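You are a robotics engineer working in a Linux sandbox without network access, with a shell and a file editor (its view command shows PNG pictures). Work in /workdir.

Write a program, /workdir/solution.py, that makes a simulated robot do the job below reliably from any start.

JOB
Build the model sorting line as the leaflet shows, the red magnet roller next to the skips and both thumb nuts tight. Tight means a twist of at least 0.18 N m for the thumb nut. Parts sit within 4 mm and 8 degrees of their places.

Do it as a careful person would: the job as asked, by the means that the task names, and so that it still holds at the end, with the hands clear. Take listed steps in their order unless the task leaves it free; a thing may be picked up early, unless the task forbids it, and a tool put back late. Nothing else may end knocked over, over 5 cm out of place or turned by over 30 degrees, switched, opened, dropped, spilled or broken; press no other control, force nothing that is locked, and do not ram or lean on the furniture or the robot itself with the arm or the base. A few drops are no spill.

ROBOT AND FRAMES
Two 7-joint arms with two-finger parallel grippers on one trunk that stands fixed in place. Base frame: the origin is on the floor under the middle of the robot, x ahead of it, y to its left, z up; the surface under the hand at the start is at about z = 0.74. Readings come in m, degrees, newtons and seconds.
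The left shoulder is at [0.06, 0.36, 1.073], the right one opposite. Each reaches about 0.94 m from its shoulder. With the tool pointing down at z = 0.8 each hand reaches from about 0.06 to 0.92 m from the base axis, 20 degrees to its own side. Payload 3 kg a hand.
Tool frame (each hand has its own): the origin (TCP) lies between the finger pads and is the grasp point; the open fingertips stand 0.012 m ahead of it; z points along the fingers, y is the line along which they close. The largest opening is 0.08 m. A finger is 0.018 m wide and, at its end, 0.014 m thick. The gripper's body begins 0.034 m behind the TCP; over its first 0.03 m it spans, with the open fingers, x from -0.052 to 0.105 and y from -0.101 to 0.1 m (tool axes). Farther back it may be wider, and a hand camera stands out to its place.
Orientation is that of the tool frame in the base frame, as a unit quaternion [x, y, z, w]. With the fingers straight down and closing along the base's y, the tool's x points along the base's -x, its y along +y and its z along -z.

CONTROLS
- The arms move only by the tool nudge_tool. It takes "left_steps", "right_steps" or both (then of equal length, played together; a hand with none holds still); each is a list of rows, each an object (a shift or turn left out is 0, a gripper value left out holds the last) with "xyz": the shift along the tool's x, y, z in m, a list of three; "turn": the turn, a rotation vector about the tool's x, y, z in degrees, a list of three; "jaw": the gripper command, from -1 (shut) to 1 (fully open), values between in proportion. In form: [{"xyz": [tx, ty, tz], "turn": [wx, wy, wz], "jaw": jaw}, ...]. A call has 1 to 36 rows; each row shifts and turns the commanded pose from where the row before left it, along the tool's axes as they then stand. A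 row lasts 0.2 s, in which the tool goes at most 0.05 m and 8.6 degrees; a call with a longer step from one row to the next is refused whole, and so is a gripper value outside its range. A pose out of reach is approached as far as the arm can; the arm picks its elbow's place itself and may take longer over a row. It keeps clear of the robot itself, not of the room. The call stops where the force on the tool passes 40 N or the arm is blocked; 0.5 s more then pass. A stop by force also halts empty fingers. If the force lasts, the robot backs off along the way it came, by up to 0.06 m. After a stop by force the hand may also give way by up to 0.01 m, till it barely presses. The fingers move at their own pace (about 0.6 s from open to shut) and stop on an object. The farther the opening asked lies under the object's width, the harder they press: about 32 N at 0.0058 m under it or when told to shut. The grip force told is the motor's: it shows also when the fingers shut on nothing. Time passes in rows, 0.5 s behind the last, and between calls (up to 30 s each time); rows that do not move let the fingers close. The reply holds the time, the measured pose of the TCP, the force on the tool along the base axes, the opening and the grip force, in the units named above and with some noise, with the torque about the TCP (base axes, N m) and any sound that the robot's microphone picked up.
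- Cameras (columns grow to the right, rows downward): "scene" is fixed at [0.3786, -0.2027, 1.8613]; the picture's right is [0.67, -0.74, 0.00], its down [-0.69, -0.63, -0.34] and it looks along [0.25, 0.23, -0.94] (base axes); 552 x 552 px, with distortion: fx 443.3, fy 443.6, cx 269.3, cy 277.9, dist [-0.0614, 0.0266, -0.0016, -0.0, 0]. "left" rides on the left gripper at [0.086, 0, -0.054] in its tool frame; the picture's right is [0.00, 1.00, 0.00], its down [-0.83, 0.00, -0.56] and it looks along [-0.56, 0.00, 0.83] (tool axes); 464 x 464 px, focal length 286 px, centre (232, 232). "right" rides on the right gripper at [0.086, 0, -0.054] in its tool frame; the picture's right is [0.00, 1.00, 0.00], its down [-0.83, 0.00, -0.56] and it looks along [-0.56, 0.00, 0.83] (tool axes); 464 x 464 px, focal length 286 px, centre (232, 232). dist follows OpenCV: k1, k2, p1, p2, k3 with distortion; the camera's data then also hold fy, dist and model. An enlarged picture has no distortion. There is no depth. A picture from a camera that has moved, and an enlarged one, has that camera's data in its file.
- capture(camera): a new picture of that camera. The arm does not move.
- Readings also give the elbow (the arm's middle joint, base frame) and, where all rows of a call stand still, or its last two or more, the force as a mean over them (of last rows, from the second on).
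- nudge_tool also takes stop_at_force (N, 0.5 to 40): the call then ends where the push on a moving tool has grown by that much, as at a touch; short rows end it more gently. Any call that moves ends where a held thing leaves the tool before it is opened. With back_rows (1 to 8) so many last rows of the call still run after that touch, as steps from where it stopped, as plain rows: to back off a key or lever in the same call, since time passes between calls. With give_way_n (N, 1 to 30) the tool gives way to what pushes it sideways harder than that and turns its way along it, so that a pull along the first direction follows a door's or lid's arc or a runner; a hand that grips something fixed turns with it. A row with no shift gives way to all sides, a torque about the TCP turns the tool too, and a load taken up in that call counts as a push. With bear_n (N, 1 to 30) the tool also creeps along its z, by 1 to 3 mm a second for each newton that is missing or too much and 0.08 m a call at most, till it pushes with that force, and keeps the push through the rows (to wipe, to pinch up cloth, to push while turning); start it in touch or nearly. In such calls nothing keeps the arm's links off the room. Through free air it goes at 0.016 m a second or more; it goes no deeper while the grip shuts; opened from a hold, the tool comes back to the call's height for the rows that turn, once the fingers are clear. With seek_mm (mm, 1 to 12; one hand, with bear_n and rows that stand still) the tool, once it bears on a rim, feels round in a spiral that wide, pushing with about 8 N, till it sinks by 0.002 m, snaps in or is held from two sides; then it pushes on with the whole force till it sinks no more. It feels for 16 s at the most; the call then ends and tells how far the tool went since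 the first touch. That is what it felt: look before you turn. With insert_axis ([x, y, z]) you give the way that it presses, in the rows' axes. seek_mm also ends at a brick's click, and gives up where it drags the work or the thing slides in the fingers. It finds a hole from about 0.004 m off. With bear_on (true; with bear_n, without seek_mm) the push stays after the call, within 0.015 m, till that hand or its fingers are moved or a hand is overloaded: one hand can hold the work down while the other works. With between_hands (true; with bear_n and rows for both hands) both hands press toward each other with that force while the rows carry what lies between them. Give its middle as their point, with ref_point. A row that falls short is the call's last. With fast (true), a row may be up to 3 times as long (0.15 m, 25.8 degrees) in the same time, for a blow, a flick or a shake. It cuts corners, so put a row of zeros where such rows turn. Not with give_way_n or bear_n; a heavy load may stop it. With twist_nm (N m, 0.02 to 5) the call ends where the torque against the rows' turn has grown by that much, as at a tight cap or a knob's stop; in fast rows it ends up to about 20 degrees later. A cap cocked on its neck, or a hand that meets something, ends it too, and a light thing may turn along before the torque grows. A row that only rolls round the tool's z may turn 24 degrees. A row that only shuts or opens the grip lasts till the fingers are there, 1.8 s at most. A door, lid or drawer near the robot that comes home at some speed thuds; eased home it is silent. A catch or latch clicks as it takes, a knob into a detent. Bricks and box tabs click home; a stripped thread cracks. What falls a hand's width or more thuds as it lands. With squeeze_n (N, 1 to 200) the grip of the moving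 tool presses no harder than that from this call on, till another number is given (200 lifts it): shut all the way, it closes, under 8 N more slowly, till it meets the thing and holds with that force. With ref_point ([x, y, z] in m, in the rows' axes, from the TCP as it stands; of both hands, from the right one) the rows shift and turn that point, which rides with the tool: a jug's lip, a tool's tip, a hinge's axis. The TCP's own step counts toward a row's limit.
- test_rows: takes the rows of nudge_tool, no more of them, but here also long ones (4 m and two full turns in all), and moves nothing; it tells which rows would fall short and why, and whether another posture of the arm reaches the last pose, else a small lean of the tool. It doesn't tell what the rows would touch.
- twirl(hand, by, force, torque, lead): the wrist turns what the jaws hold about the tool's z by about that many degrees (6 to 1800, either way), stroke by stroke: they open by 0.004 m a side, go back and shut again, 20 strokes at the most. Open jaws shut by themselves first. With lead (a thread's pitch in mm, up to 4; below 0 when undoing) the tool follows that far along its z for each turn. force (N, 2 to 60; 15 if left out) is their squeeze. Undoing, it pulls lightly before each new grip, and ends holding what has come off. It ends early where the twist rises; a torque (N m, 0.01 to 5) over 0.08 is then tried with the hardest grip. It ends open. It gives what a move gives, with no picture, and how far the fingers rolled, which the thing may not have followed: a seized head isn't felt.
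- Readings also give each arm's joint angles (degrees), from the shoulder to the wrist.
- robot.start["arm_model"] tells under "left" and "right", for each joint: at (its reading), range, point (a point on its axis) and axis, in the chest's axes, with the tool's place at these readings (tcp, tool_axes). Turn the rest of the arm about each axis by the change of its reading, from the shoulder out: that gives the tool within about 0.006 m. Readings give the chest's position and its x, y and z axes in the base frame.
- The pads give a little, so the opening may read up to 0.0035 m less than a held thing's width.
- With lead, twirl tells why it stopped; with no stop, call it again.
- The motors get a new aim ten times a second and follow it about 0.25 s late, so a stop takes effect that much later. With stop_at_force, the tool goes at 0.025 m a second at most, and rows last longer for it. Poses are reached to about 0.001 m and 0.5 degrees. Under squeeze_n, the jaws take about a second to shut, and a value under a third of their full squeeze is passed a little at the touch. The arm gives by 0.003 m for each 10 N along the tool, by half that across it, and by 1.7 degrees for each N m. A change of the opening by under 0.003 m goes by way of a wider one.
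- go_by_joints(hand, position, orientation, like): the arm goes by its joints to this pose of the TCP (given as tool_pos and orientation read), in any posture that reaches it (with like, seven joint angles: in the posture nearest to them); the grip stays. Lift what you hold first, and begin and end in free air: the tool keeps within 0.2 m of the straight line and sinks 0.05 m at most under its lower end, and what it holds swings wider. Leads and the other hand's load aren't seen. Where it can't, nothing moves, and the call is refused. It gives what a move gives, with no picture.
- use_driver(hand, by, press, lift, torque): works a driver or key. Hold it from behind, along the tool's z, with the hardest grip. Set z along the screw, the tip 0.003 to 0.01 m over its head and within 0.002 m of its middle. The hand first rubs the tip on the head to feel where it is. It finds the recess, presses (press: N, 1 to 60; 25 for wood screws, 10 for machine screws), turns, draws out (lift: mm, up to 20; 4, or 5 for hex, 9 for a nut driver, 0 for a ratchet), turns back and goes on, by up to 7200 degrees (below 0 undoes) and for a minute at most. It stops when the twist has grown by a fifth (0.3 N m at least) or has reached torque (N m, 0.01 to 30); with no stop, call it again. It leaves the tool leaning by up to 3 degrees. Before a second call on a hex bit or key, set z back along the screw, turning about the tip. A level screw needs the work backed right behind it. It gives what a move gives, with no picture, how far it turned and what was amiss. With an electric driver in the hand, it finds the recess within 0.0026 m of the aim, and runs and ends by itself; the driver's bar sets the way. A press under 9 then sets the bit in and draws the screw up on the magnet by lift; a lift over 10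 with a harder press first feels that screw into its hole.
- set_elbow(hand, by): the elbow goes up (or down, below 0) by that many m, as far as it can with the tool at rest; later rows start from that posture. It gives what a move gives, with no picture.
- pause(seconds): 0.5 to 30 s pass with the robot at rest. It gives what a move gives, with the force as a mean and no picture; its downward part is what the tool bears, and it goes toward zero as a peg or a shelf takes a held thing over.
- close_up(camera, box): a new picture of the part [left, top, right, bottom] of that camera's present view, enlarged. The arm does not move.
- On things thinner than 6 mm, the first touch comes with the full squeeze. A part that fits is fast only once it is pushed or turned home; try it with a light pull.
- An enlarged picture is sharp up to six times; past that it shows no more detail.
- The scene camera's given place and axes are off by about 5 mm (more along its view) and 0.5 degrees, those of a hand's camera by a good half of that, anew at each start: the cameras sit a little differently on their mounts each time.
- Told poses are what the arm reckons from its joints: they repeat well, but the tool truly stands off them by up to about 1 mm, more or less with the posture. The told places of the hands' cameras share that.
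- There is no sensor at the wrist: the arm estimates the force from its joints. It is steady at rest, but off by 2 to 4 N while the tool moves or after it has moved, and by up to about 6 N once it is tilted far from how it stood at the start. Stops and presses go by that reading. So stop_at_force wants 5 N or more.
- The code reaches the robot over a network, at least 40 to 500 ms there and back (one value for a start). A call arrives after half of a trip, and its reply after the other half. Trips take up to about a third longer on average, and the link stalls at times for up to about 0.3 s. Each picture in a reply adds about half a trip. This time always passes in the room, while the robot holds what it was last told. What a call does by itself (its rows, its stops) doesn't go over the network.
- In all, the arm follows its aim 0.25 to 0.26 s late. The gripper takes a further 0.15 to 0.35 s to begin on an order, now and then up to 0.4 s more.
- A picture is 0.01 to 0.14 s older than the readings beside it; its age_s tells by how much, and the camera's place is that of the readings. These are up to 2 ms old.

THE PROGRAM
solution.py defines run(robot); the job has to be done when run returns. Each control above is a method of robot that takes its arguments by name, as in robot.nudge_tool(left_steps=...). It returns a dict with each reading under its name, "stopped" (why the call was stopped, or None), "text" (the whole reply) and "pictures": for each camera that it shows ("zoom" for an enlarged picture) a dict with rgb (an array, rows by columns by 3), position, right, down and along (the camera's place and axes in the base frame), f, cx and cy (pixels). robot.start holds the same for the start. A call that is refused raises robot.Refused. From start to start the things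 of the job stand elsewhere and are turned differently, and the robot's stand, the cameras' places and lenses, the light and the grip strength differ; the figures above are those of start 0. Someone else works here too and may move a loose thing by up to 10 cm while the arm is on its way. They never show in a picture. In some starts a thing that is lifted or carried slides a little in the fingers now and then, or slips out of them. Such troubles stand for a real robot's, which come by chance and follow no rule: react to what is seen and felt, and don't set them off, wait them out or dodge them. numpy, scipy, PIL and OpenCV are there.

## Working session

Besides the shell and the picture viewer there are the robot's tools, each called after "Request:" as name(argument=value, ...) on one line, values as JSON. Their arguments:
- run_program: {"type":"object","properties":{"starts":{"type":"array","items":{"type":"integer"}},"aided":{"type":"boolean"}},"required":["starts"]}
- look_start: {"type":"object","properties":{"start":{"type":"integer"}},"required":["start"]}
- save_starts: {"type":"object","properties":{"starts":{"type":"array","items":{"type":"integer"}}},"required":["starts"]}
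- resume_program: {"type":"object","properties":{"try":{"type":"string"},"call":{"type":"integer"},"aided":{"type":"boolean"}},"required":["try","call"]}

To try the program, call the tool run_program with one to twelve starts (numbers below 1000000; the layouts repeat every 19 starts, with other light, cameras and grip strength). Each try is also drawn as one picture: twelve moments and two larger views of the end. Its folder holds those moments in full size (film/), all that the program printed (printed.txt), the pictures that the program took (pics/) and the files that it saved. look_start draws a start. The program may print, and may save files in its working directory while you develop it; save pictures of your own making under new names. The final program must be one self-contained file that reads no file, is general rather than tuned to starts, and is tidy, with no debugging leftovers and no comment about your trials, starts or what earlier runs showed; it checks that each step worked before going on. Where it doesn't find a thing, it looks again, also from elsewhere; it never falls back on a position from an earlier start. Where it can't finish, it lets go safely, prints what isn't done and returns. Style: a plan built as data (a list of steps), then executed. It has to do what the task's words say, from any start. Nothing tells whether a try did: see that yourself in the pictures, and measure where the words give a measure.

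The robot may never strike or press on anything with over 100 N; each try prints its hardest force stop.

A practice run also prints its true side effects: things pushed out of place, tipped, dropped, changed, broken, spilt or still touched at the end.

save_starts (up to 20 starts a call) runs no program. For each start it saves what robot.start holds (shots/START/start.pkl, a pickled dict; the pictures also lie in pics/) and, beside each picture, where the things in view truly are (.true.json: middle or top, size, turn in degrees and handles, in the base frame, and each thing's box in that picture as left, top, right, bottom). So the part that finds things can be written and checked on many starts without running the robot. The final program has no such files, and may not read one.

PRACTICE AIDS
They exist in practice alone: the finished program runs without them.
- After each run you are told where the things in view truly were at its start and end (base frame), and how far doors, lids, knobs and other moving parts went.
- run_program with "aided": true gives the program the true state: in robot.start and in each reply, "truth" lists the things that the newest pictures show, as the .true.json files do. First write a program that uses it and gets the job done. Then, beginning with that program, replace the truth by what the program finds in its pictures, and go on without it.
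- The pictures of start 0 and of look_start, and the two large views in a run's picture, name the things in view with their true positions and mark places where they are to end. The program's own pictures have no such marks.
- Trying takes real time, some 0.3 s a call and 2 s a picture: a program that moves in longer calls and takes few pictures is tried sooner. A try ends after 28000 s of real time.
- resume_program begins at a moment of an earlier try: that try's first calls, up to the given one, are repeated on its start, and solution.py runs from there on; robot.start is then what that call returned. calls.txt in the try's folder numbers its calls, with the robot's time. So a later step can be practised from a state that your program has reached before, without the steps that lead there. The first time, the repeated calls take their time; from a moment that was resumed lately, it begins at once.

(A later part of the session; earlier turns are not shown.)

```bash
cd /workdir && cat src/40_arm.py src/50_bench.py
```

```text
# ---------------------------------------------------------------------------
# One arm, with its gripper and camera
# ---------------------------------------------------------------------------

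ACROSS = 0.22  # how far (m) a hand may reach over to the other side

# How a part may have turned (degrees) and slid (mm along the tool's x and z) between the pads.
SLIDES = [(pitch, x, z) for pitch in (0, -7, 7, -16, 16, -28, 28) for x, z in ((0, 0), (0, 4), (-4, 1), (4, 1), (0, 9))]


class Setback(Exception):
    """Something did not go as planned; the step may be tried again."""


class Held(NamedTuple):
    kind: Kind
    grasp: Grasp


def jaw(opening):
    return min(1.0, 2 * opening / WIDEST - 1)


def way_out(tool):
    """The poses by which the open hand leaves a part: back along its fingers, then up."""
    back = tool @ shift(z=-22)
    return [back, lifted(back, 48)]


class Arm:
    def __init__(self, robot, name):
        self.robot, self.name = robot, name
        self.side = 1 if name == "left" else -1
        self.mount, self.offset, self.gain = NOMINAL_MOUNT, np.zeros(3), np.ones(3)
        self.held, self.lost = None, None
        self.read(robot.start)
        model = robot.start["arm_model"][name]
        joints, tool_z = np.array(model["point"]), self.tool[:3, 2]
        self.shoulder = np.array(robot.start["chest position"]) + joints[0] @ np.array(robot.start["chest axes"])
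        self.stretch = np.linalg.norm(joints[3] - joints[0]) + np.linalg.norm(joints[4] - joints[3])
        self.tool_length = (model["tcp"] - joints[4]) @ tool_z
        self.wrist_offset = np.linalg.norm(np.cross(model["tcp"] - joints[4], tool_z))
        self.roll_sign = np.sign(model["axis"][6] @ tool_z)
        self.roll_middle, self.roll_span = np.mean(model["range"][6]), np.ptp(model["range"][6]) / 2

    def read(self, reply):
        def reading(name):
            return reply[f"{self.name}_{name}"]

        self.tool = pose(reading("tool_pos") + self.offset, Rotation.from_quat(reading("orientation")).as_matrix())
        self.opening, self.roll = reading("opening"), reading("joint angles")[6]
        self.force, self.torque = np.array(reading("wrist_force")), np.array(reading("torque"))

    def call(self, control, **arguments):
        try:
            reply = getattr(self.robot, control)(**arguments)
        except self.robot.Refused as refusal:
            raise Setback(f"{control} was refused: {refusal}") from refusal
        self.read(reply)
        return reply

    def load(self, tool=None):
        """The held part as a placed shape, with the tool at a pose or where it is."""
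        tool = self.tool if tool is None else tool
        return [(self.held.kind.shape, tool @ inverse(self.held.grasp.tool))] if self.held else []

    def bulk(self, tool=None, opening=None):
        """The gripper and what it holds, as placed shapes."""
        tool = self.tool if tool is None else tool
        return gripper(tool, opening or self.opening) + self.load(tool)

    def loss(self, how):
        """Notes where the held part was last, and returns the setback of having lost it."""
        (_, place), = self.load()
        self.held, self.lost = None, (self.held.kind, place)
        return Setback(f"the {self.lost[0].name} {how}")

    # -- reach ----------------------------------------------------------------

    def posture(self, tool):
        """Reach to spare (m), the wrist's roll and the wrist's bearing from the shoulder (degrees) at a pose."""
        to_shoulder = self.shoulder - moved(tool, -Z * self.tool_length)
        x, y, z = to_shoulder @ tool[:3, :3]
        spare = self.stretch - np.hypot(np.hypot(x, y) - self.wrist_offset, z)
        roll = self.roll_middle + wrapped(-self.roll_sign * np.degrees(np.arctan2(y, x)) - self.roll_middle)
        return spare, roll, np.degrees(np.arctan2(-to_shoulder[1], -to_shoulder[0]))

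    def strain(self, tool):
        """0 for an easy pose, more for an awkward one, infinite for one out of reach."""
        spare, roll, _ = self.posture(tool)
        to_stop = self.roll_span - abs(roll - self.roll_middle)
        if spare < 3 * MM or to_stop < 10 or tool[1, 3] * self.side < -ACROSS:
            return np.inf
        return 1.5 * ramp(spare, 18 * MM, 0) + ramp(to_stop, 35, 10) + abs(roll) / 900

    def sweep(self, start, goal):
        """Poses from start to goal along a straight line, turning the way that the wrist can."""
        swings = [aligning(-Z, tool[:3, 2]) for tool in (start, goal)]
        levelled = [inverse(swing) @ tool @ DOWN for swing, tool in zip(swings, (start, goal))]
        yaws = [np.degrees(np.arctan2(tool[1, 0], tool[0, 0])) for tool in levelled]
        _, roll, bearing = np.subtract(self.posture(goal), (0, self.roll, self.posture(start)[2]))
        rough = bearing - self.roll_sign * roll
        yaw = rough + wrapped(yaws[1] - yaws[0] - rough)
        swings = [to_twist(swing) for swing in swings]
        offset = goal[:3, 3] - start[:3, 3]
        count = 1 + int(max(np.linalg.norm(offset) / 0.029, (abs(yaw) + angle_between(start[:3, 2], goal[:3, 2])) / 8.3))
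        return [pose(start[:3, 3] + offset * part) @ from_twist(swings[0] + (swings[1] - swings[0]) * part)
                @ turn(Z, yaws[0] + yaw * part) @ DOWN for part in np.arange(1, count + 1) / count]

    # -- motion ---------------------------------------------------------------

    def nudge(self, rows, **limits):
        """Runs the rows, and says why they were stopped, if they were."""
        for first in range(0, len(rows), 36):
            reply = self.call("nudge_tool", **{f"{self.name}_steps": rows[first:first + 36]}, **limits)
            if self.held and self.opening < max(self.held.grasp.width - 6 * MM, self.held.grasp.width / 3):
                raise self.loss("slipped out of the fingers")
            if reply["stopped"]:
                return reply["stopped"]
        return None

    def glide(self, poses, step=30, opening=None, **limits):
        """Goes through the poses in rows of at most step mm, and says why it was stopped, if it was."""
        rows, here = [], self.tool
        for goal in poses:
            distance, angle = gap(here, goal)
            count = 1 + int(max(distance / (step * MM), angle / min(8.4, step)))
            start, twist = here, to_twist(inverse(here) @ goal)
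            for part in np.arange(1, count + 1) / count:
                there = start @ from_twist(twist * part)
                row, here = to_twist(inverse(here) @ there), there
                rows.append({"xyz": row[:3].tolist(), "turn": np.degrees(row[3:]).tolist()})
        if opening is not None:
            rows[0]["jaw"] = jaw(opening)
        return self.nudge([*rows, {}], **limits)

    def move(self, poses, within=2.0, step=30, opening=None):
        """Goes through free air, and corrects the last pose until it is met within so many mm."""
        for _ in range(3):
            stopped = self.glide(poses, step, opening)
            if stopped:
                raise Setback(f"the {self.name} arm was stopped: {stopped}")
            poses, opening = poses[-1:], None
            distance, angle = gap(self.tool, poses[0])
            if distance < within * MM and angle < within:
                return
        if distance > max(within, 5) * MM or angle > 4:
            raise Setback(f"the {self.name} arm does not reach its pose")

    def set_jaws(self, opening):
        self.nudge([{"jaw": jaw(opening)}, {}])

    def grip(self, tool, opening, width):
        """Comes down to a pose from above it, and shuts the fingers on something so wide."""
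        back, high = way_out(tool)
        self.move([high, back], within=3, opening=opening)
        self.move([tool @ shift(z=-17)], within=1.2)
        if self.glide([tool], step=4, stop_at_force=9):
            self.glide([back, high])
            raise Setback("the fingers met something on their way down")
        self.set_jaws(0)
        if not -4.5 * MM < self.opening - width < 2.5 * MM or self.opening < MM:
            self.let_go(opening)
            raise Setback("the fingers did not close on the part")

    def let_go(self, opening):
        """Opens the fingers and draws them clear."""
        self.held = None
        self.set_jaws(opening)
        back, high = way_out(self.tool)
        self.glide([back], step=8)
        self.move([high], within=5)

    def press(self, force, **search):
        """Bears straight down with a force."""
        return self.nudge([{}] * 6, bear_n=force, insert_axis=(-self.tool[2, :3]).tolist(), **search)

    def screw(self, travel, pitch, torque):
        """Turns a nut down by at most travel (mm) with the hardest grip; says whether the twist rose to the torque."""
        angle = 360 * travel / pitch
        while angle > 30:
            reply = self.call("twirl", hand=self.name, by=min(angle, 1800), lead=pitch, torque=torque, force=60)
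            if reply["stopped"]:
                return "torque asked" in reply["stopped"]
            angle -= max(reply["fingers rolled"], 90)
        return False

    # -- camera ---------------------------------------------------------------

    def look(self, balance=False):
        """The whole view, evened out in brightness. To balance is to find the camera's colour cast from it."""
        picture = self.robot.capture(camera=self.name)["pictures"][self.name]
        if balance:
            rough = View(picture, self, 1).wood_gain()
            self.gain = rough * View(picture, self, rough).wood_gain()
        brightness = View(picture, self, self.gain).wood_gain().mean()
        return View(picture, self, self.gain * np.clip(brightness, 0.8, 1.3))

    def close_up(self, view, points):
        """An enlarged picture of the part of the view round the points, exposed like the view."""
        pixels = np.clip(view.project(points)[0], 0, view.size)
        half = int(np.clip(np.ptp(pixels, axis=0).max() * 0.55 + 8, 39, view.size.min() / 2))
        if half > 0.36 * view.size.min():
            return view
        middle = (pixels.min(axis=0) + pixels.max(axis=0)) / 2
        left, top = (int(value) - half for value in np.clip(middle, half, view.size - half))
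        box_px = [left, top, left + 2 * half, top + 2 * half]
        picture = self.robot.close_up(camera=self.name, box=box_px)["pictures"]["zoom"]
        exposure = view.smooth[top:top + 2 * half, left:left + 2 * half].mean() / (picture["rgb"] * self.gain).mean()
        return View(picture, self, self.gain * exposure)

    def calibrate(self, view, base):
        """Finds how the camera sits, from the open pads and the level base; returns the base's fit."""
        halves = [BASE.corners[BASE.corners[:, 1] * side > 0] for side in SIDES]
        base_views = [view] + [self.close_up(view, moved(base, half)) for half in halves]
        pad_views = [self.close_up(view, moved(self.tool, pad.corners)) for pad in OPEN_PADS.solids]
        for pad_view in pad_views:
            pad_view.fingers = [(Shape([SHANK]), place) for _, place in pad_view.fingers]
        fit = fit_shape(BASE, base, base_views, firmness(10, 3), reaches=(6, 4, 2, 1, 0.5, 0.5))
        seen = inverse(view.camera) @ fit.place
        for reaches in ((8, 6, 4, 2, 1), (3, 2, 1, 0.5), (1, 0.5)):
            self.mount = inverse(self.tool) @ turned_about(view.camera, aligning((view.camera @ seen)[:3, 2], Z))
            pads = fit_shape(OPEN_PADS, self.tool, pad_views, firmness(4, (0.01, 0.01, 0.4)), reaches=reaches)
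            self.mount = inverse(pads.place) @ view.camera
        return fit._replace(place=view.camera @ seen, support=min(fit.support, pads.support + 0.2))

    def measure_held(self, view, others):
        """Finds how the part now sits between the pads."""
        kind, grasp = self.held
        (shape, place), = self.load()
        views = [self.close_up(view, moved(place, shape.corners))]
        firm = firmness((5, 0.5, 5), (1.5, 10, 1.5), grasp.tool)
        best = None
        for pitch, x, z in SLIDES:
            slid = self.tool @ shift(x, 0, z) @ turn(Y, pitch) @ inverse(grasp.tool)
            fit = fit_shape(shape, slid, views, firm, others, (4, 2.5, 1.5, 1, 0.5))
            if best is None or fit.evidence > best.evidence + 8 * MM:
                best = fit
            if best.support > 0.95 or (best.support > 0.75 and pitch):
                break
        if best.support < 0.5:
            raise Setback(f"the {kind.name} is not seen in the fingers")
        self.held = Held(kind, grasp._replace(tool=inverse(best.place) @ self.tool))


def viewpoint(point, distance, pitch, yaw):
    """The tool pose whose camera faces a point; at a pitch of 0 the fingers hang straight down."""
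    attitude = turn(Z, yaw) @ turn(Y, pitch) @ DOWN
    return pose(point) @ attitude @ pose(-moved(NOMINAL_MOUNT, Z * distance))


# ---------------------------------------------------------------------------
# What stands on the table
# ---------------------------------------------------------------------------

KIT = {FRAME: 2, ROLLER: 4, MAGNET_ROLLER: 1, YELLOW_SKIP: 1, GREEN_SKIP: 1, CHUTE: 1, PILLAR: 2, BRIDGE: 1, NUT: 2}
WELL_SEEN = 0.6
SPARE_SPOTS = [(-150, -120), (-150, 120), (-150, 0), (145, 70), (145, -70), (0, -240), (-160, 280), (-160, -260)]


class Thing:
    """A loose part. A doubted one was missing at the last look, but is still kept clear of."""

    def __init__(self, kind, place, doubted=False):
        self.kind, self.place, self.doubted = kind, place, doubted

    @property
    def middle(self):
        return moved(self.place, self.kind.shape.centre)


class Built:
    """A part in its seat, which is a pose in the base's frame."""

    def __init__(self, kind, seat):
        self.kind, self.seat = kind, seat


class Bench:
    """The base's pose, the parts built into it and the loose ones, as last seen."""

    def __init__(self):
        self.base, self.first_base, self.built, self.loose, self.overhead = None, None, [], [], []

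    def ground(self):
        return [(TABLE, self.base), (BOARD, self.base)]

    def standing(self, without=None):
        """All that is on or over the table, as placed shapes."""
        fixed = [] if self.base is None else [BASE, HOLDERS, LEAFLET]
        items = [(shape, self.base) for shape in fixed if shape is not without] + self.overhead
        items += [(part.kind.shape, self.base @ part.seat) for part in self.built]
        return items + [(thing.kind.shape, thing.place) for thing in self.loose if thing is not without]

    def in_sight(self, without=None):
        """Those of them that may hide a part from a camera."""
        doubted = [thing.place for thing in self.loose if thing.doubted]
        return [(shape, place) for shape, place in self.standing(without)
                if shape is not LEAFLET and not any(place is other for other in doubted)]

    def without(self, *things):
        """The bench as it would be with some parts gone."""
        other = copy.copy(self)
        other.built = [part for part in self.built if part not in things]
        other.loose = [thing for thing in self.loose if thing not in things]
        return other

    def under(self, items):
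        """The bench with a gripper over it."""
        other = copy.copy(self)
        other.overhead = items
        return other

    def in_way(self, kind, place):
        """The loose parts that lie where a part is to come down."""
        way = Obstacles([(kind.shape, lifted(place, mm)) for mm in (0, 15, 30)])
        return [thing for thing in self.loose if way.clearance([(thing.kind.shape, thing.place)], MM) < MM]

    def floor_under(self, point):
        x, y, _ = moved(inverse(self.base), point) / MM
        return moved(self.base, np.array([x, y, floor_at(x, y)]) * MM)

    def spare_places(self, kind, up):
        """Poses with room all round, in which a part could be put down with one of its directions up."""
        obstacles = Obstacles(self.standing())
        spots = [self.floor_under(moved(self.base, np.r_[spot, 0] * MM)) for spot in SPARE_SPOTS]
        spots.sort(key=lambda spot: -min([0.15] + [np.linalg.norm(thing.middle - spot) for thing in self.loose]))
        for spot, yaw in itertools.product(spots, range(0, 360, 90)):
            place = kind.resting(turn(Z, yaw) @ aligning(up, Z), spot)
            if obstacles.clearance([(kind.shape, place)], 25 * MM) >= 25 * MM:
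                yield place

    def at_hand(self, kind):
        return [thing for thing in self.loose if thing.kind is kind and not thing.doubted]

    def lacking(self, kind):
        return KIT[kind] - len(self.at_hand(kind)) - sum(part.kind is kind for part in self.built)

    def adopt(self, kind, seat):
        """Counts a loose part that sits in the seat as built; says whether there was one."""
        for thing in self.at_hand(kind):
            distance, angle = kind.off_seat(thing.place, self.base @ seat)
            if distance < 3.7 * MM and angle < 6:
                self.loose.remove(thing)
                self.built.append(Built(kind, seat))
                return True
        return False

    def find_base(self, view, level):
        """The base's pose if the view shows it, else None."""
        mask = view.mask("slate") & ~view.draw(view.fingers, grow=3)
        for pixel, area in blobs(view, mask, level):
            places = likely_places(BASE_PLATE, view, mask, pixel, level) if area > 0.012 else []
            for place, offset in itertools.product(places, (0, -5, 5)):
                rough = fit_shape(BASE, shift(offset) @ place, [view], firmness(20, (1, 1, 10)), reaches=(16, 10, 6, 3, 2, 1))
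                if rough.support > 0.8:
                    return rough.place
        return None

    def refit_base(self, views, others=()):
        """Measures the base again, for it has a little play between its stops; says False if it is clearly not there."""
        shape = base_shape(tuple(tuple(np.round(part.seat[:2, 3] / MM)) for part in self.built if part.seat[2, 3] < 0))
        others = [*others, *(item for item in self.in_sight(BASE) if item[0] is not FRAME.shape)]
        fit = fit_shape(shape, self.base, views, firmness((1, 1, 0.4), (0.1, 0.1, 0.4)), others, (3, 2, 1, 0.5),
                        self.first_base)
        if fit.support > WELL_SEEN:
            self.base = fit.place
        return fit.evidence > -40 * MM

    def scan(self, arm):
        """Checks the known parts against a new picture, and looks in it for those that are lacking."""
        view = arm.look()
        for thing in self.loose:
            shape, others = thing.kind.shape, self.in_sight(thing)
            share, fill = view.cover(shape, thing.place, others)
            if share > 0.5 and view.project(thing.middle)[1] < 0.4 and (thing.doubted or fill < 0.55):
                fit = fit_shape(shape, thing.place, [view], firmness(2, 2, pose(shape.centre)), others, (3, 2, 1))
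                thing.doubted = fit.support < (0.8 if thing.doubted else WELL_SEEN)
                thing.place = thing.place if thing.doubted else self.grounded(thing.kind, fit.place)
        self.search(view)
        return view

    def search(self, view):
        for paint in sorted(dict.fromkeys(kind.paint for kind in KIT), key=lambda paint: paint == "black"):
            tried = []
            while self.add_one(view, paint, tried):
                pass

    def add_one(self, view, paint, tried):
        """Tries to make out one more lacking part of a paint; says whether there may be more to try."""
        kinds = [kind for kind in KIT if kind.paint == paint and self.lacking(kind) > 0]
        if not kinds:
            return False
        level = moved(self.base, Z * BOARD_TOP * MM)[2]
        parts = [item for item in self.in_sight() if item[0] not in (BASE, HOLDERS)]
        known = view.draw(view.fingers, grow=3) | view.draw(parts, paint, grow=3)
        if paint in ("black", "white"):
            known |= view.draw([(LEAFLET, self.base), (LABEL, self.base)], grow=3)
        votes = np.where(known | (view.draw(parts) & ~view.mask(paint)), 0.4, view.mask(paint))
        for pixel, area in blobs(view, view.mask(paint) & ~known, level):
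            point = view.on_level(pixel, level + 15 * MM)
            x, y, _ = moved(inverse(self.base), point)
            largest = 5 * max(kind.shape.radius for kind in kinds) ** 2
            if (2e-4 < area < largest and -0.4 < x < 0.33 and abs(y) < 0.65
                    and all(np.linalg.norm(pixel - other) > 5 for other in tried)):
                tried.append(pixel)
                floor = self.floor_under(point)[2]
                self.make_out(view, [(kind, place) for kind in kinds
                                     for place in likely_places(kind, view, votes, pixel, floor)])
                return True
        return False

    def make_out(self, view, guesses):
        """Fits the guesses, first to the view and then to an enlargement, and keeps the best if it is good."""
        others, close = self.in_sight(), view
        for reaches, least in (((8, 5, 3, 2), 0.5), ((3, 2, 1, 0.5), WELL_SEEN)):
            fits = []
            for kind, place in guesses:
                upright = inverse(place) @ pose(moved(place, kind.shape.centre))
                fit = fit_shape(kind.shape, place, [close], firmness((15, 15, 3), (4, 4, 15), upright), others, reaches,
                                known=False)
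                share, fill = view.cover(kind.shape, fit.place, others)
                if fit.support > least and share > 0.45 and fill > 0.6 and self.could_lie(kind, fit.place):
                    toppled = fit.place[2, 2] < 0.7 and kind.spindle is None
                    fits.append((fit.evidence - (kind.off_rest(fit.place) + 45 * toppled) * MM, kind, fit.place))
            if not fits:
                return
            guesses = [(kind, place) for _, kind, place in sorted(fits, key=lambda fit: -fit[0])]
            kind, place = guesses[0]
            guesses += [(kind, place @ alias) for alias in kind.aliases]
            if close is view and least < WELL_SEEN:
                close = view.arm.close_up(view, moved(place, kind.shape.corners))
        found = Thing(kind, self.grounded(kind, place))
        doubted = {np.linalg.norm(thing.middle - found.middle): thing for thing in self.loose
                   if thing.kind is kind and thing.doubted}
        if len(doubted) >= self.lacking(kind) or min(doubted, default=np.inf) < kind.shape.radius:
            self.loose.remove(doubted[min(doubted)])
        self.loose.append(found)

    def could_lie(self, kind, place):
        """Whether a part could rest so: near something that bears it, and not sunk into anything."""
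        fixed = Obstacles([(shape, self.base) for shape in (TABLE, BOARD, BASE, LEAFLET)])
        return (fixed.clearance([(kind.shape, lifted(place, 8))], MM) > 0
                and Obstacles(self.ground() + self.standing()).clearance([(kind.shape, place)], 9 * MM) < 8 * MM)

    def grounded(self, kind, place):
        """A measured pose, raised if it lies partly under the table or the board."""
        corners = moved(inverse(self.base) @ place, kind.shape.corners) / MM
        floor = min(floor_at(x, y) for x, y, _ in corners)
        return lifted(kind.righted(place), max(0.0, min(floor, BOARD_TOP) - corners[:, 2].min()))

    def examine(self, arm, thing):
        """Measures a loose part again from close by, and says whether it was still there."""
        view, kind = self.scan(arm), thing.kind
        if thing in self.loose:
            fit = self.sight(view, kind, [thing.place], thing)
            thing.doubted = fit.support < WELL_SEEN
            if not thing.doubted:
                thing.place = self.grounded(kind, fit.place)
                return True
            self.search(view)
        return False

    def sight(self, view, kind, starts, thing=None):
        """The best fit of a part from several starting poses, in an enlargement of the view."""
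        close = view.arm.close_up(view, np.vstack([moved(start, kind.shape.corners) for start in starts]))
        firm, others = firmness(2.5, 2.5, pose(kind.shape.centre)), self.in_sight(thing)
        starts = starts + [starts[0] @ alias for alias in kind.aliases]
        return max((fit_shape(kind.shape, start, [close], firm, others) for start in starts), key=lambda fit: fit.evidence)


def floor_at(x, y):
    """The height of what a loose part would lie on, all in mm in the base's frame."""
    for solid in (BASE.solids[0], BOARD.solids[0]):
        low, high = solid.corners.min(axis=0) / MM, solid.corners.max(axis=0) / MM
        if low[0] < x < high[0] and low[1] < y < high[1]:
            return high[2]
    return TABLE_TOP


def blobs(view, mask, level):
    """The patches of a mask, largest first: a pixel in each and its area (m2) at the level."""
    mask = cv2.morphologyEx(np.uint8(mask), cv2.MORPH_OPEN, np.ones((3, 3), np.uint8))
    _, _, stats, pixels = cv2.connectedComponentsWithStats(mask)
    found = [(pixel, count * (view.project(view.on_level(pixel, level))[1] / view.focal) ** 2)
             for pixel, count in zip(pixels[1:], stats[1:, cv2.CC_STAT_AREA])]
    return sorted(found, key=lambda blob: -blob[1])
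```

```bash
cd /workdir && cat src/60_planner.py
```

```text
# ---------------------------------------------------------------------------
# Choosing grasps and ways
# ---------------------------------------------------------------------------

STEEPEST = 62  # how far (degrees) the tool may be tilted at the table
MEETING = np.array([-150, 0, 160])  # where (mm, in the base's frame) one hand gives a part to the other


class Stance(NamedTuple):
    """Where the tool takes or leaves a part, and how wide the fingers are to open there."""
    cost: float
    tool: np.ndarray
    opening: float
    place: np.ndarray


class Site:
    """A part's pose among its surroundings, where it is to be taken (with a lean, if need be) or left.

    The margin is the least room (mm) for the hand; the fingers need a fifth of it.
    """

    def __init__(self, bench, kind, place, thing=None, margin=3.0):
        self.kind, self.place, self.thing, self.taking = kind, place, thing, thing is not None
        self.margin = margin * MM
        self.ground, self.others = Obstacles(bench.ground()), Obstacles(bench.standing(thing))
        self.part = Obstacles([(kind.shape, place)])
        self.foot = moved(place, kind.shape.corners)[:, 2].min()

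    def stance(self, arm, grasp, limit=np.inf, swing=180):
        """The cheapest stance that is within reach, clear of everything and costs less than the limit, or None.

        Swing is how far (degrees) the hand may turn from how it now stands.
        """
        best, places = None, self.place @ self.kind.twins
        tools = places @ grasp.tool
        tilts = np.degrees(np.arccos(np.clip(-tools[:, 2, 2], -1, 1)))
        turning = np.degrees(np.arccos(np.clip(tools[:, :3, 0] @ arm.tool[:3, 0], -1, 1)))
        costs = tilts / 45 + turning / 900
        for index in np.argsort(costs):
            if costs[index] >= limit:
                break
            if tilts[index] > STEEPEST or turning[index] > swing or tools[index, 1, 3] * arm.side < -ACROSS:
                continue
            closing, spot = tools[index, :3, 1], tools[index, :3, 3]
            outward = np.cross(closing * (closing @ (spot - arm.shoulder)), Z)
            for lean in (0, 3, 6, 9, 13) if self.taking else (0,):
                tool = turned_about(tools[index], turn(outward, lean), np.r_[spot[:2], self.foot])
                strain = arm.strain(tool)
                if costs[index] + lean / 8 + strain < limit:
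                    tightness, opening = self.tightness(tool, grasp.width)
                    cost = costs[index] + lean / 8 + strain + tightness
                    if cost < limit:
                        limit, best = cost, Stance(cost, tool, opening, places[index])
                if strain < 0.3:
                    break
        return best

    def tightness(self, tool, width):
        """A cost for how little room the gripper has, and the opening that leaves the most."""
        back, high = way_out(tool)
        poses = [tool, tool @ shift(z=-10), back, lifted(back, 22), high]
        hands = [(HAND, at) for at in poses]
        hand_room = 10 * MM
        for obstacles in (self.ground, self.part, self.others):
            hand_room = obstacles.clearance(hands, hand_room) if hand_room > self.margin else 0
        if hand_room <= self.margin or self.ground.clearance(fingers(tool, width), self.margin) < self.margin / 3:
            return np.inf, None
        best, best_room = None, self.margin / 5
        for extra in (20, 14, 10, 7, 5, 3, 2) if self.taking else (12, 8, 5, 3, 2):
            opening = min(width + extra * MM, WIDEST)
            pair = [finger for at in poses for finger in fingers(at, opening)]
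            room = self.part.clearance(pair, self.others.clearance(pair, 6 * MM))
            if room > best_room:
                best, best_room = opening, room
            if room > 5.5 * MM:
                break
        if best is None:
            return np.inf, None
        return 2.5 * ramp(hand_room, 10 * MM, 0) ** 2 + 1.5 * ramp(best_room, 4 * MM, 0), best


class Move(NamedTuple):
    arm: Arm
    thing: Thing
    grasp: Grasp
    cost: float


def grasp_cost(grasp, tried):
    """A grasp's cost, which grows each time that it or one like it is tried."""
    return grasp.cost + sum(other.width == grasp.width and gap(other.tool, grasp.tool)[0] < 6 * MM for other in tried)


def best_move(arms, bench, things, seat, tried):
    """The arm, loose part and grasp by which one of the things gets to the seat most easily, or None."""
    sources = [Site(bench, thing.kind, thing.place, thing) for thing in things]
    goal = Site(bench.without(*things) if len(things) == 1 else bench, things[0].kind, seat)
    grasps = [(grasp_cost(grasp, tried), grasp) for grasp in goal.kind.grasps if not grasp.makeshift]
    limit, best = np.inf, None
    for (cost, grasp), arm in itertools.product(sorted(grasps, key=lambda pair: pair[0]), arms):
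        reached = [source for source in sources if source.place[1, 3] * arm.side > -ACROSS - source.kind.shape.radius]
        leave = reached and goal.stance(arm, grasp, limit - cost)
        for source in reached if leave else ():
            take = source.stance(arm, grasp, limit - cost - leave.cost)
            if take:
                best = Move(arm, source.thing, grasp, cost + take.cost + leave.cost)
                limit = best.cost - 0.05
    return best


def ways_to_take(arms, bench, thing, tried):
    """Every arm and grasp by which a loose part can be taken at all, the easiest first."""
    source, moves = Site(bench, thing.kind, thing.place, thing), []
    for arm, grasp in itertools.product(arms, thing.kind.grasps):
        stance = source.stance(arm, grasp)
        if stance:
            moves.append(Move(arm, thing, grasp, stance.cost + grasp_cost(grasp, tried)))
    return sorted(moves, key=lambda move: move.cost)


def spare_stance(bench, arm, held, ups, margin):
    """An easy stance that puts a held part down where there is room, with the first direction up that can be."""
    best = None
    for up in ups:
        if angle_between(held.grasp.tool[:3, 2], -up) < STEEPEST + 1 and best is None:
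            for place in bench.spare_places(held.kind, up):
                limit = best.cost - 0.5 if best else np.inf
                best = Site(bench, held.kind, place, margin=margin).stance(arm, held.grasp, limit) or best
    return best


class Handover(NamedTuple):
    """How the part is to hang between the hands, the grasp that takes it over, and how wide each hand opens."""
    place: np.ndarray
    grasp: Grasp
    giver_opening: float
    taker_opening: float


def grasps_for(bench, arm, kind, seat):
    """The grasps with which an arm can set a part into a seat, each with its cost there."""
    goal = Site(bench, kind, seat)
    stances = [(grasp, goal.stance(arm, grasp)) for grasp in kind.grasps if not grasp.makeshift]
    return [(grasp, grasp.cost + stance.cost) for grasp, stance in stances if stance]


def best_handover(bench, giver, taker, held, grasps):
    """How the other hand can take a held part over with one of the grasps, the hands meeting in a V; or None."""
    (kind, first), options = held, []
    for (grasp, cost), twin in itertools.product(grasps, kind.twins):
        second = grasp._replace(tool=twin @ grasp.tool)
        one, other = first.tool[:3, 2], second.tool[:3, 2]
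        spread = angle_between(one, other)
        if 70 < spread < 150:
            up, left = -unit(one + other), unit(one - other) * taker.side
            between = pose((first.tool[:3, 3] + second.tool[:3, 3]) / 2, np.c_[np.cross(left, up), left, up])
            place = pose(moved(bench.base, MEETING * MM)) @ inverse(between)
            strain = giver.strain(place @ first.tool) + taker.strain(place @ second.tool)
            if strain < np.inf:
                options.append((cost + strain + abs(spread - 100) / 40, place, second))
    best, limit = None, np.inf
    for cost, place, second in sorted(options, key=lambda option: option[0]):
        hands = [gripper(place @ grasp.tool, grasp.width) for grasp in (first, second)]
        if cost < limit and Obstacles(hands[0]).clearance(hands[1], 4 * MM) >= 4 * MM:
            rooms = [Site(bench.under(hand), kind, place, margin=8).tightness(place @ grasp.tool, grasp.width)
                     for hand, grasp in zip(hands[::-1], (first, second))]
            if cost + rooms[0][0] + rooms[1][0] < limit:
                best, limit = Handover(place, second, rooms[0][1], rooms[1][1]), cost + rooms[0][0] + rooms[1][0] - 0.3
    return best


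def free_way(bench, arm, goal, opening):
    """Poses that lead up, across and down to the goal, clear of all that is known to stand about."""
    def bulk(tool):
        return arm.bulk(tool, opening)

    def lowest(tool):
        return min(moved(place, shape.corners)[:, 2].min() for shape, place in bulk(tool))

    def raised(tool, height):
        return pose(Z * max(0.0, height - lowest(tool))) @ tool

    obstacles = Obstacles(bench.standing())
    hop = arm.sweep(arm.tool, goal)
    if len(hop) <= 2 and all(obstacles.clearance(bulk(tool), 3 * MM) > 2 * MM for tool in hop):
        return hop
    floor = min(lowest(arm.tool), lowest(goal)) if bench.base is None else moved(bench.base, Z * 92 * MM)[2]
    for drawn_in, height in itertools.product((0, 0.1, 0.2), floor + np.array([0, 0.03, 0.05, 0.08])):
        start, end = raised(arm.tool, height), raised(goal, height)
        inward = pose(-X * drawn_in)
        across = [raised(tool, height) for tool in arm.sweep(inward @ start, inward @ end)]
        if drawn_in:
            parts = np.linspace(0.2, 1, 5)
            across = [*(pose(-X * drawn_in * part) @ start for part in parts), *across,
                      *(pose(-X * drawn_in * (1 - part)) @ end for part in parts)]
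        room = min([15 * MM] + [0.8 * obstacles.clearance(bulk(tool), 20 * MM) for tool in (start, end)
                                if height > floor + 0.07])
        if all(obstacles.clearance(bulk(tool), room) >= room for tool in across):
            return [start, start, *across, goal]
    raise Setback("there is no free way")
```

```bash
cd /workdir && cat src/70_job.py
```

```text
# ---------------------------------------------------------------------------
# The job
# ---------------------------------------------------------------------------

class Step(NamedTuple):
    stage: int  # the leaflet's number
    action: str  # a method of Job
    kind: Kind
    where: str
    seat: np.ndarray  # the pose that the part is to have in the base's frame
    depth: float  # how far (mm) it goes down from where it meets its holder


NOTCH_SEAT = NOTCH_FLOOR - RECESS + 2.8
NUT_SEAT, THREAD, PITCH = PILLAR_TOP + BRIDGE_TOP, 6.2, 1.0
TIGHT, CHECKED = 0.35, 0.28  # N m, the twist that a nut is given and the one that it has to bear afterward
ENDS = (("far", 1), ("near", -1))
PLAN = [
    *(Step(2, "fit", FRAME, f"in the {end} slot", shift(side * SLOT_X, SLOT_Y, -RECESS), RECESS) for end, side in ENDS),
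    *(Step(3, "fit", kind, f"in notch {k + 1} from the skips", shift(0, SLOT_Y + (k - 2) * NOTCH_PITCH, NOTCH_SEAT),
           FRAME_TOP - NOTCH_FLOOR) for k, kind in enumerate([MAGNET_ROLLER] + 4 * [ROLLER])),
    Step(4, "fit", YELLOW_SKIP, "in the far pocket", shift(SKIP_X, SKIP_Y, -RECESS), RECESS),
    Step(4, "fit", GREEN_SKIP, "in the near pocket", shift(-SKIP_X, SKIP_Y, -RECESS), RECESS),
    Step(4, "fit", CHUTE, "in the square pocket", shift(0, CHUTE_Y, -RECESS), RECESS),
    *(Step(5, "fit", PILLAR, f"over the {end} stud", shift(side * STUD_X, STUD_Y, 0), STUD_TOP) for end, side in ENDS),
    Step(6, "fit", BRIDGE, "on the pillars", shift(0, STUD_Y, PILLAR_TOP), STUD_TOP - PILLAR_TOP),
    *(Step(7, "fit", NUT, f"on the {end} stud", shift(side * STUD_X, STUD_Y, NUT_SEAT + THREAD),
           STUD_TOP - NUT_SEAT - THREAD) for end, side in ENDS),
    *(Step(7, "tighten", NUT, f"on the {end} stud", shift(side * STUD_X, STUD_Y, NUT_SEAT), THREAD) for end, side in ENDS),
]

FIRST_LOOKS = [(0.63, 0.0), (0.55, 0.0), (0.63, 0.15), (0.63, -0.15), (0.5, 0.25), (0.5, -0.25)]
SURVEY_SPOTS = [(70, 290), (40, -270), (150, -340), (140, -90), (-100, -300), (20, -450), (140, 130), (-130, 0),
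                (-100, 300), (20, 480), (0, 0), (230, -300), (-250, -200), (-250, 200)]
SURVEY_ANGLES = [(12, 0), (8, 70), (8, -70), (-12, 0)]
AWKWARD = 4.0  # the cost of a move from which on it pays to make room for it
TRIES = 10


class Impasse(Exception):
    """The job cannot be finished."""


class Job:
    def __init__(self, robot):
        self.arms = [Arm(robot, "right"), Arm(robot, "left")]
        self.bench, self.level = Bench(), 0.748
        self.todo, self.not_found = list(PLAN), 0
        self.setbacks, self.tried = [], []  # those of the present step, and the grasps tried in it

    def arm_for(self, point):
        return self.arms[int(point[1] > self.bench.base[1, 3] + 0.05)]

    def other(self, arm):
        return self.arms[arm is self.arms[0]]

    def holder(self):
        return next((arm for arm in self.arms if arm.held), None)

    # -- getting about --------------------------------------------------------

    def go(self, arm, goal, opening=None, within=4):
        bench = self.bench.under(self.other(arm).bulk())
        arm.move(free_way(bench, arm, goal, max(arm.opening, opening or 0)), within, opening=opening)

    def travel(self, arm, goal, opening=None, within=4):
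        self.park(self.other(arm))
        self.go(arm, goal, opening, within)

    def park(self, arm):
        rest = pose((0.42, arm.side * 0.53, self.level + 0.26)) @ turn(Z, -arm.side * 55) @ DOWN
        if gap(arm.tool, rest)[0] > 0.03:
            self.go(arm, rest, within=10)

    def face(self, arm, point, distance, pitch, yaw):
        """Points an open hand's camera at a point, more aslant if it is far off; says if that could be done."""
        for slant in (0, 12, 24, 36):
            tool = viewpoint(point, distance, pitch - slant, yaw)
            crowded = Obstacles(self.bench.standing()).clearance(gripper(tool, WIDEST), 25 * MM) < 25 * MM
            if arm.strain(tool) < 1 and not crowded:
                with contextlib.suppress(Setback):
                    self.travel(arm, tool, WIDEST, within=10)
                    return True
        return False

    # -- finding things -------------------------------------------------------

    def get_bearings(self):
        """Finds the base with each camera, calibrates the camera on it, and makes the arms agree on it."""
        first, second = self.arms
        if not self.find_base(first):
            raise Impasse("the base was not found")
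        base = self.bench.base
        if not self.find_base(second):
            raise Impasse("the second camera did not find the base")
        second.offset = base[:3, 3] - self.bench.base[:3, 3]
        second.call("pause", seconds=0.5)
        self.bench.base = self.bench.first_base = base

    def find_base(self, arm):
        """Looks for the base from one spot after another, and says whether it was found."""
        bench, mount = self.bench, arm.mount
        for spot in ([] if bench.base is None else [bench.base[:2, 3]]) + FIRST_LOOKS:
            for _ in range(2):
                view = self.face(arm, (*spot, self.level), 0.31, 8, 0) and arm.look(balance=True)
                rough = bench.find_base(view, self.level) if view else None
                if rough is None:
                    break
                if np.linalg.norm(rough[:2, 3] - spot) < 0.075:
                    fit = arm.calibrate(view, rough)
                    if fit.support > 0.83:
                        bench.base = bench.first_base = fit.place
                        self.level = moved(fit.place, Z * BOARD_TOP * MM)[2]
                        return True
                    arm.mount = mount
                spot = rough[:2, 3]
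        return False

    def survey(self, kinds, angles):
        """Looks from one spot after another, first where a part was last, until none of the kinds is lacking."""
        bench = self.bench
        for pitch, yaw in angles:
            last = [thing.middle for thing in bench.loose if thing.doubted and thing.kind in kinds]
            for point in last + [moved(bench.base, np.array([x, y, 0]) * MM) for x, y in SURVEY_SPOTS]:
                if not any(bench.lacking(kind) for kind in kinds):
                    return
                arm = self.arm_for(point)
                if self.face(arm, np.r_[point[:2], self.level + 0.015], 0.3, pitch, yaw):
                    bench.scan(arm)

    def look_closer(self, thing):
        arm = self.arm_for(thing.middle)
        if thing in self.bench.loose and any(self.face(arm, thing.middle, distance, 0, 0) for distance in (0.2, 0.26)):
            self.bench.examine(arm, thing)

    def take_stock(self, kind):
        """Looks for all that has gone missing, and at length for a kind of which none is at hand."""
        bench = self.bench
        for thing in [thing for thing in bench.loose if thing.doubted]:
            self.look_closer(thing)
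        if sum(map(bench.lacking, KIT)) > self.not_found:
            self.survey(KIT, SURVEY_ANGLES[:1])
        for angle in SURVEY_ANGLES[::-1]:
            if not bench.at_hand(kind):
                self.survey([kind], [angle])
        bench.loose = [thing for thing in bench.loose if not thing.doubted]
        self.not_found = sum(map(bench.lacking, KIT))
        if not bench.at_hand(kind):
            raise Impasse(f"no {kind.name} is to be found")

    # -- taking ---------------------------------------------------------------

    def choose(self, step):
        """The move that serves a step best. Where another part hinders it, that one is dealt with first."""
        bench, seat = self.bench, self.bench.base @ step.seat
        in_way = bench.in_way(step.kind, seat)
        things = [thing for thing in in_way if thing.kind is step.kind][:1] or bench.at_hand(step.kind)
        for thing in in_way:
            if thing not in things:
                self.make_room(thing, step)
                raise Setback(f"the {thing.kind.name} lies where the {step.kind.name} goes")
        move = best_move(self.arms, bench, things, seat, self.tried)
        if move is None or move.cost > AWKWARD:
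            spots = [seat[:3, 3]] + [thing.middle for thing in things]
            near = {np.linalg.norm(other.middle - spots, axis=1).min(): other for other in bench.loose if other not in things}
            for other in (near[distance] for distance in sorted(near) if distance < 0.16):
                easier = best_move(self.arms, bench.without(other), things, seat, self.tried)
                if easier and (move is None or easier.cost < move.cost - 2) and self.make_room(other, step):
                    raise Setback(f"the {other.kind.name} was in the way")
        for thing in things if self.setbacks else ():
            move = move or self.roundabout(thing, seat)
        if move is None:
            for thing in things:
                self.look_closer(thing)
            raise Setback(f"no {step.kind.name} can be taken as it was seen to lie")
        return move

    def roundabout(self, thing, seat):
        """A move after which a part can be put down upright, or else be handed over, or at least be turned; or None."""
        bench, kind = self.bench.without(thing), thing.kind
        moves = ways_to_take(self.arms, self.bench, thing, self.tried)
        grasps = {self.other(arm): grasps_for(bench, arm, kind, seat) for arm in self.arms}
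        sequels = (lambda arm, held: spare_stance(bench, arm, held, [Z], margin=3),
                   lambda arm, held: best_handover(bench, arm, self.other(arm), held, grasps[arm]),
                   lambda arm, held: spare_stance(bench, arm, held, kind.rests, margin=3))
        return next((move for sequel in sequels for move in moves if sequel(move.arm, Held(kind, move.grasp))), None)

    def make_room(self, thing, step):
        """Puts a part's own step first, if that belongs to the same stage, or the part aside; says if either can be."""
        for other in self.todo:
            if other.kind is thing.kind is not step.kind and other.stage == step.stage and len(self.setbacks) < 3:
                self.todo.insert(0, self.todo.pop(self.todo.index(other)))
                return True
        for move in ways_to_take(self.arms, self.bench, thing, self.tried):
            if spare_stance(self.bench, move.arm, Held(thing.kind, move.grasp), [Z, thing.place[2, :3]], margin=3):
                self.take(move)
                return self.put_down(move.arm)
        return False

    def take(self, move):
        (arm, thing, grasp, _), bench, kind = move, self.bench, move.thing.kind
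        self.tried.append(grasp)
        for looks in range(4):
            stance = Site(bench, kind, thing.place, thing, margin=2).stance(arm, grasp)
            if stance is None:
                raise Setback(f"there is no room to take the {kind.name}")
            distance, angle = gap(arm.tool, way_out(stance.tool)[1])
            if looks and distance < 12 * MM and angle < 12:
                break
            self.travel(arm, way_out(stance.tool)[1], stance.opening)
            if not bench.examine(arm, thing):
                raise Setback(f"the {kind.name} is not where it was")
        else:
            raise Setback(f"the {kind.name} is seen in a new place at each look")
        arm.grip(stance.tool, stance.opening, grasp.width)
        bench.loose.remove(thing)
        arm.held = Held(kind, grasp)
        arm.glide([lifted(arm.tool, mm) for mm in (3, 7, 12, 20, 35, 50)])
        arm.measure_held(arm.look(), bench.in_sight())

    def put_down(self, arm, upright=False):
        """Sets the held part down where there is room, as nearly upright as it can be; says whether it did."""
        kind, ((_, place),) = arm.held.kind, arm.load()
        stance = spare_stance(self.bench, arm, arm.held, [Z] if upright else [*kind.rests, place[2, :3]], margin=1)
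        if stance:
            self.travel(arm, lifted(stance.tool, 20))
            arm.glide([lifted(stance.tool, -8)], step=3, stop_at_force=6)
            self.release(arm, stance.opening)
        return stance is not None

    def release(self, arm, opening):
        kind, ((_, place),) = arm.held.kind, arm.load()
        self.bench.loose.append(Thing(kind, place, doubted=True))
        arm.let_go(opening)

    def hand_over(self, giver, seat):
        """Passes the held part to the other hand, so that it can go into the seat; says whether it did."""
        bench, taker, kind = self.bench, self.other(giver), giver.held.kind
        plan = best_handover(bench, giver, taker, giver.held, grasps_for(bench, taker, kind, seat))
        if plan:
            self.travel(giver, plan.place @ giver.held.grasp.tool)
            giver.measure_held(giver.look(), [])
            (shape, place), = giver.load()
            self.go(taker, way_out(place @ plan.grasp.tool)[1], plan.taker_opening)
            close = taker.close_up(taker.look(), moved(place, shape.corners))
            fit = fit_shape(shape, place, [close], firmness(2, 1, pose(shape.centre)), gripper(giver.tool, giver.opening))
            place = fit.place if fit.support > WELL_SEEN else place
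            taker.grip(place @ plan.grasp.tool, plan.taker_opening, plan.grasp.width)
            taker.held = Held(kind, plan.grasp)
            giver.let_go(plan.giver_opening)
        return plan is not None

    # -- setting in -----------------------------------------------------------

    def seating(self, arm, step, swing=180):
        """The stance that seats the held part. Where there is none, the part has to be gripped anew."""
        (kind, grasp), seat = arm.held, self.bench.base @ step.seat
        stance = None if grasp.makeshift else Site(self.bench, kind, seat, margin=1).stance(arm, grasp, swing=swing)
        if stance is None:
            if not self.put_down(arm, upright=True) and not self.hand_over(arm, seat):
                self.put_down(arm)
            raise Setback(f"the {kind.name} could not go in as it was held")
        return stance

    def aim(self, arm, step):
        """Brings the part over its holder, measures both in one view, and returns the stance that seats it."""
        bench, astray = self.bench, "the base was not where it had been"
        self.travel(arm, lifted(self.seating(arm, step).tool, step.depth + 22))
        view = arm.look()
        arm.measure_held(view, bench.in_sight())
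        holder = moved(bench.base @ lifted(step.seat, step.depth), step.kind.shape.corners * (1, 1, 0))
        if not bench.refit_base([view, arm.close_up(view, holder)], arm.load()) and astray not in self.setbacks:
            self.find_base(self.other(arm))
            raise Setback(astray)
        return self.seating(arm, step, swing=20)

    def lower(self, arm, step, stance):
        """Lowers the part into its holder, feeling for the way in where it is blocked."""
        def above_seat():
            (_, place), = arm.load()
            return (place[2, 3] - self.bench.base[2, 3] - step.seat[2, 3]) / MM

        def target(height):
            """The seating pose at a height, shifted so that the part's foot is right in spite of the wrist's lag."""
            lag = (arm.tool[:3, :3] - stance.tool[:3, :3]) @ moved(inverse(stance.tool), stance.place[:3, 3])
            return pose(-lag * (1, 1, 0) / 2) @ lifted(stance.tool, height)

        arm.move([lifted(stance.tool, step.depth + 9)], step=10)
        arm.move([target(step.depth + 3)], within=1, step=3)
        for height, pace in [(step.depth - 7, 2), (6, 5)] * (step.depth > 15) + [(-1.5, 2)]:
            if above_seat() < height + 1:
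                continue
            blocked = arm.glide([target(height)], step=pace, stop_at_force=8)
            for search in ({}, {"seek_mm": 3}, {}):
                if blocked and above_seat() > max(height, 0) + 2.2:
                    arm.press(8, **search)
            if above_seat() > max(height, 0) + 2.2:
                arm.glide([lifted(arm.tool, step.depth + 12 - above_seat())], step=5)
                raise Setback(f"the {step.kind.name} does not go in")

    def confirm(self, arm, step, thing):
        """Checks by eye that the part stays in its seat with the hand clear."""
        bench, kind, place = self.bench, step.kind, thing.place
        starts = [kind.nearest_twin(place, bench.base @ step.seat), place, lifted(place, 4)]
        fit = bench.sight(arm.look(), kind, starts, thing)
        thing.place, thing.doubted = fit.place, fit.support < WELL_SEEN
        if not bench.adopt(kind, step.seat):
            raise Setback(f"the {kind.name} is not seen {step.where}")

    # -- the plan's actions ---------------------------------------------------

    def fit(self, step):
        bench, arm = self.bench, self.holder()
        if arm and (arm.held.kind is not step.kind or len(self.setbacks) % 4 == 3):
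            self.put_down(arm)
        if self.holder() is None:
            self.take_stock(step.kind)
            if bench.adopt(step.kind, step.seat):
                return
            self.take(self.choose(step))
        arm = self.holder()
        stance = self.aim(arm, step)
        self.lower(arm, step, stance)
        self.release(arm, stance.opening)
        self.confirm(arm, step, bench.loose[-1])

    def tighten(self, step):
        """Runs a nut down its stud, and checks that it ends on the bridge and bears the twist."""
        def height():
            seat = bench.base @ step.seat
            starts = [lifted(seat, mm) @ turn(Z, yaw) for mm in (0, THREAD / 2, THREAD) for yaw in (0, 15)]
            fit = bench.without(nut).sight(arm.look(), NUT, starts)
            if fit.support < WELL_SEEN:
                raise Setback(f"the {NUT.name} is not seen {step.where}")
            return float(np.clip((fit.place[2, 3] - seat[2, 3]) / MM, 0, THREAD))

        def grip_at(mm):
            tools = lifted(bench.base @ step.seat, mm) @ NUT.twins @ grasp.tool
            return min(tools, key=lambda tool: abs(arm.posture(tool)[1]))

        bench, arm = self.bench, self.arms[len(self.setbacks) // 2 % 2]
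        grasp = min(NUT.grasps, key=lambda grasp: grasp.cost)
        opening = grasp.width + 11 * MM
        nut = min(bench.built, key=lambda part: gap(part.seat, step.seat)[0])
        self.travel(arm, way_out(grip_at(THREAD))[1], opening)
        bench.refit_base([arm.look()])
        above = height()
        arm.grip(grip_at(above), opening, grasp.width)
        try:
            arm.nudge([{"turn": [0, 0, 15]}] * 4 + [{}], bear_n=4, twist_nm=TIGHT)  # catches the thread
            arm.screw(above + 1.5, PITCH, TIGHT)
            tight = arm.screw(0.5, PITCH, CHECKED)
        finally:
            arm.let_go(opening)
        if height() > 2 or not tight:
            raise Setback(f"the {NUT.name} {step.where} is not tight")
        nut.seat = step.seat

    # -- running the plan -----------------------------------------------------

    def work(self):
        """Does the steps in turn, trying again after a setback."""
        while self.todo:
            step = self.todo[0]
            try:
                getattr(self, step.action)(step)
                self.todo, self.setbacks, self.tried = self.todo[1:], [], []
            except Setback as setback:
                print(f"Setback: {setback}")
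                self.setbacks.append(str(setback))
                self.note_losses()
                if len(self.setbacks) >= TRIES:
                    raise Impasse(setback) from setback

    def note_losses(self):
        """Expects a part that left the fingers on the ground below."""
        for arm in self.arms:
            if arm.lost:
                (kind, place), arm.lost = arm.lost, None
                spot = self.bench.floor_under(moved(place, kind.shape.centre))
                self.bench.loose.append(Thing(kind, kind.resting(pose(rotation=place[:3, :3]), spot), doubted=True))

    def finish(self):
        """Puts down what is still held, and takes the hands away."""
        for arm in sorted(self.arms, key=lambda arm: arm.held is None):
            with contextlib.suppress(Setback):
                if arm.held:
                    self.put_down(arm)
                self.park(arm)


def run(robot):
    job = Job(robot)
    try:
        job.get_bearings()
        job.work()
    except (Impasse, Setback) as reason:
        print(f"Stopped: {reason}")
    finally:
        job.finish()
    for step in job.todo:
        print(f"Not done: {step.action} the {step.kind.name} {step.where}")
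```

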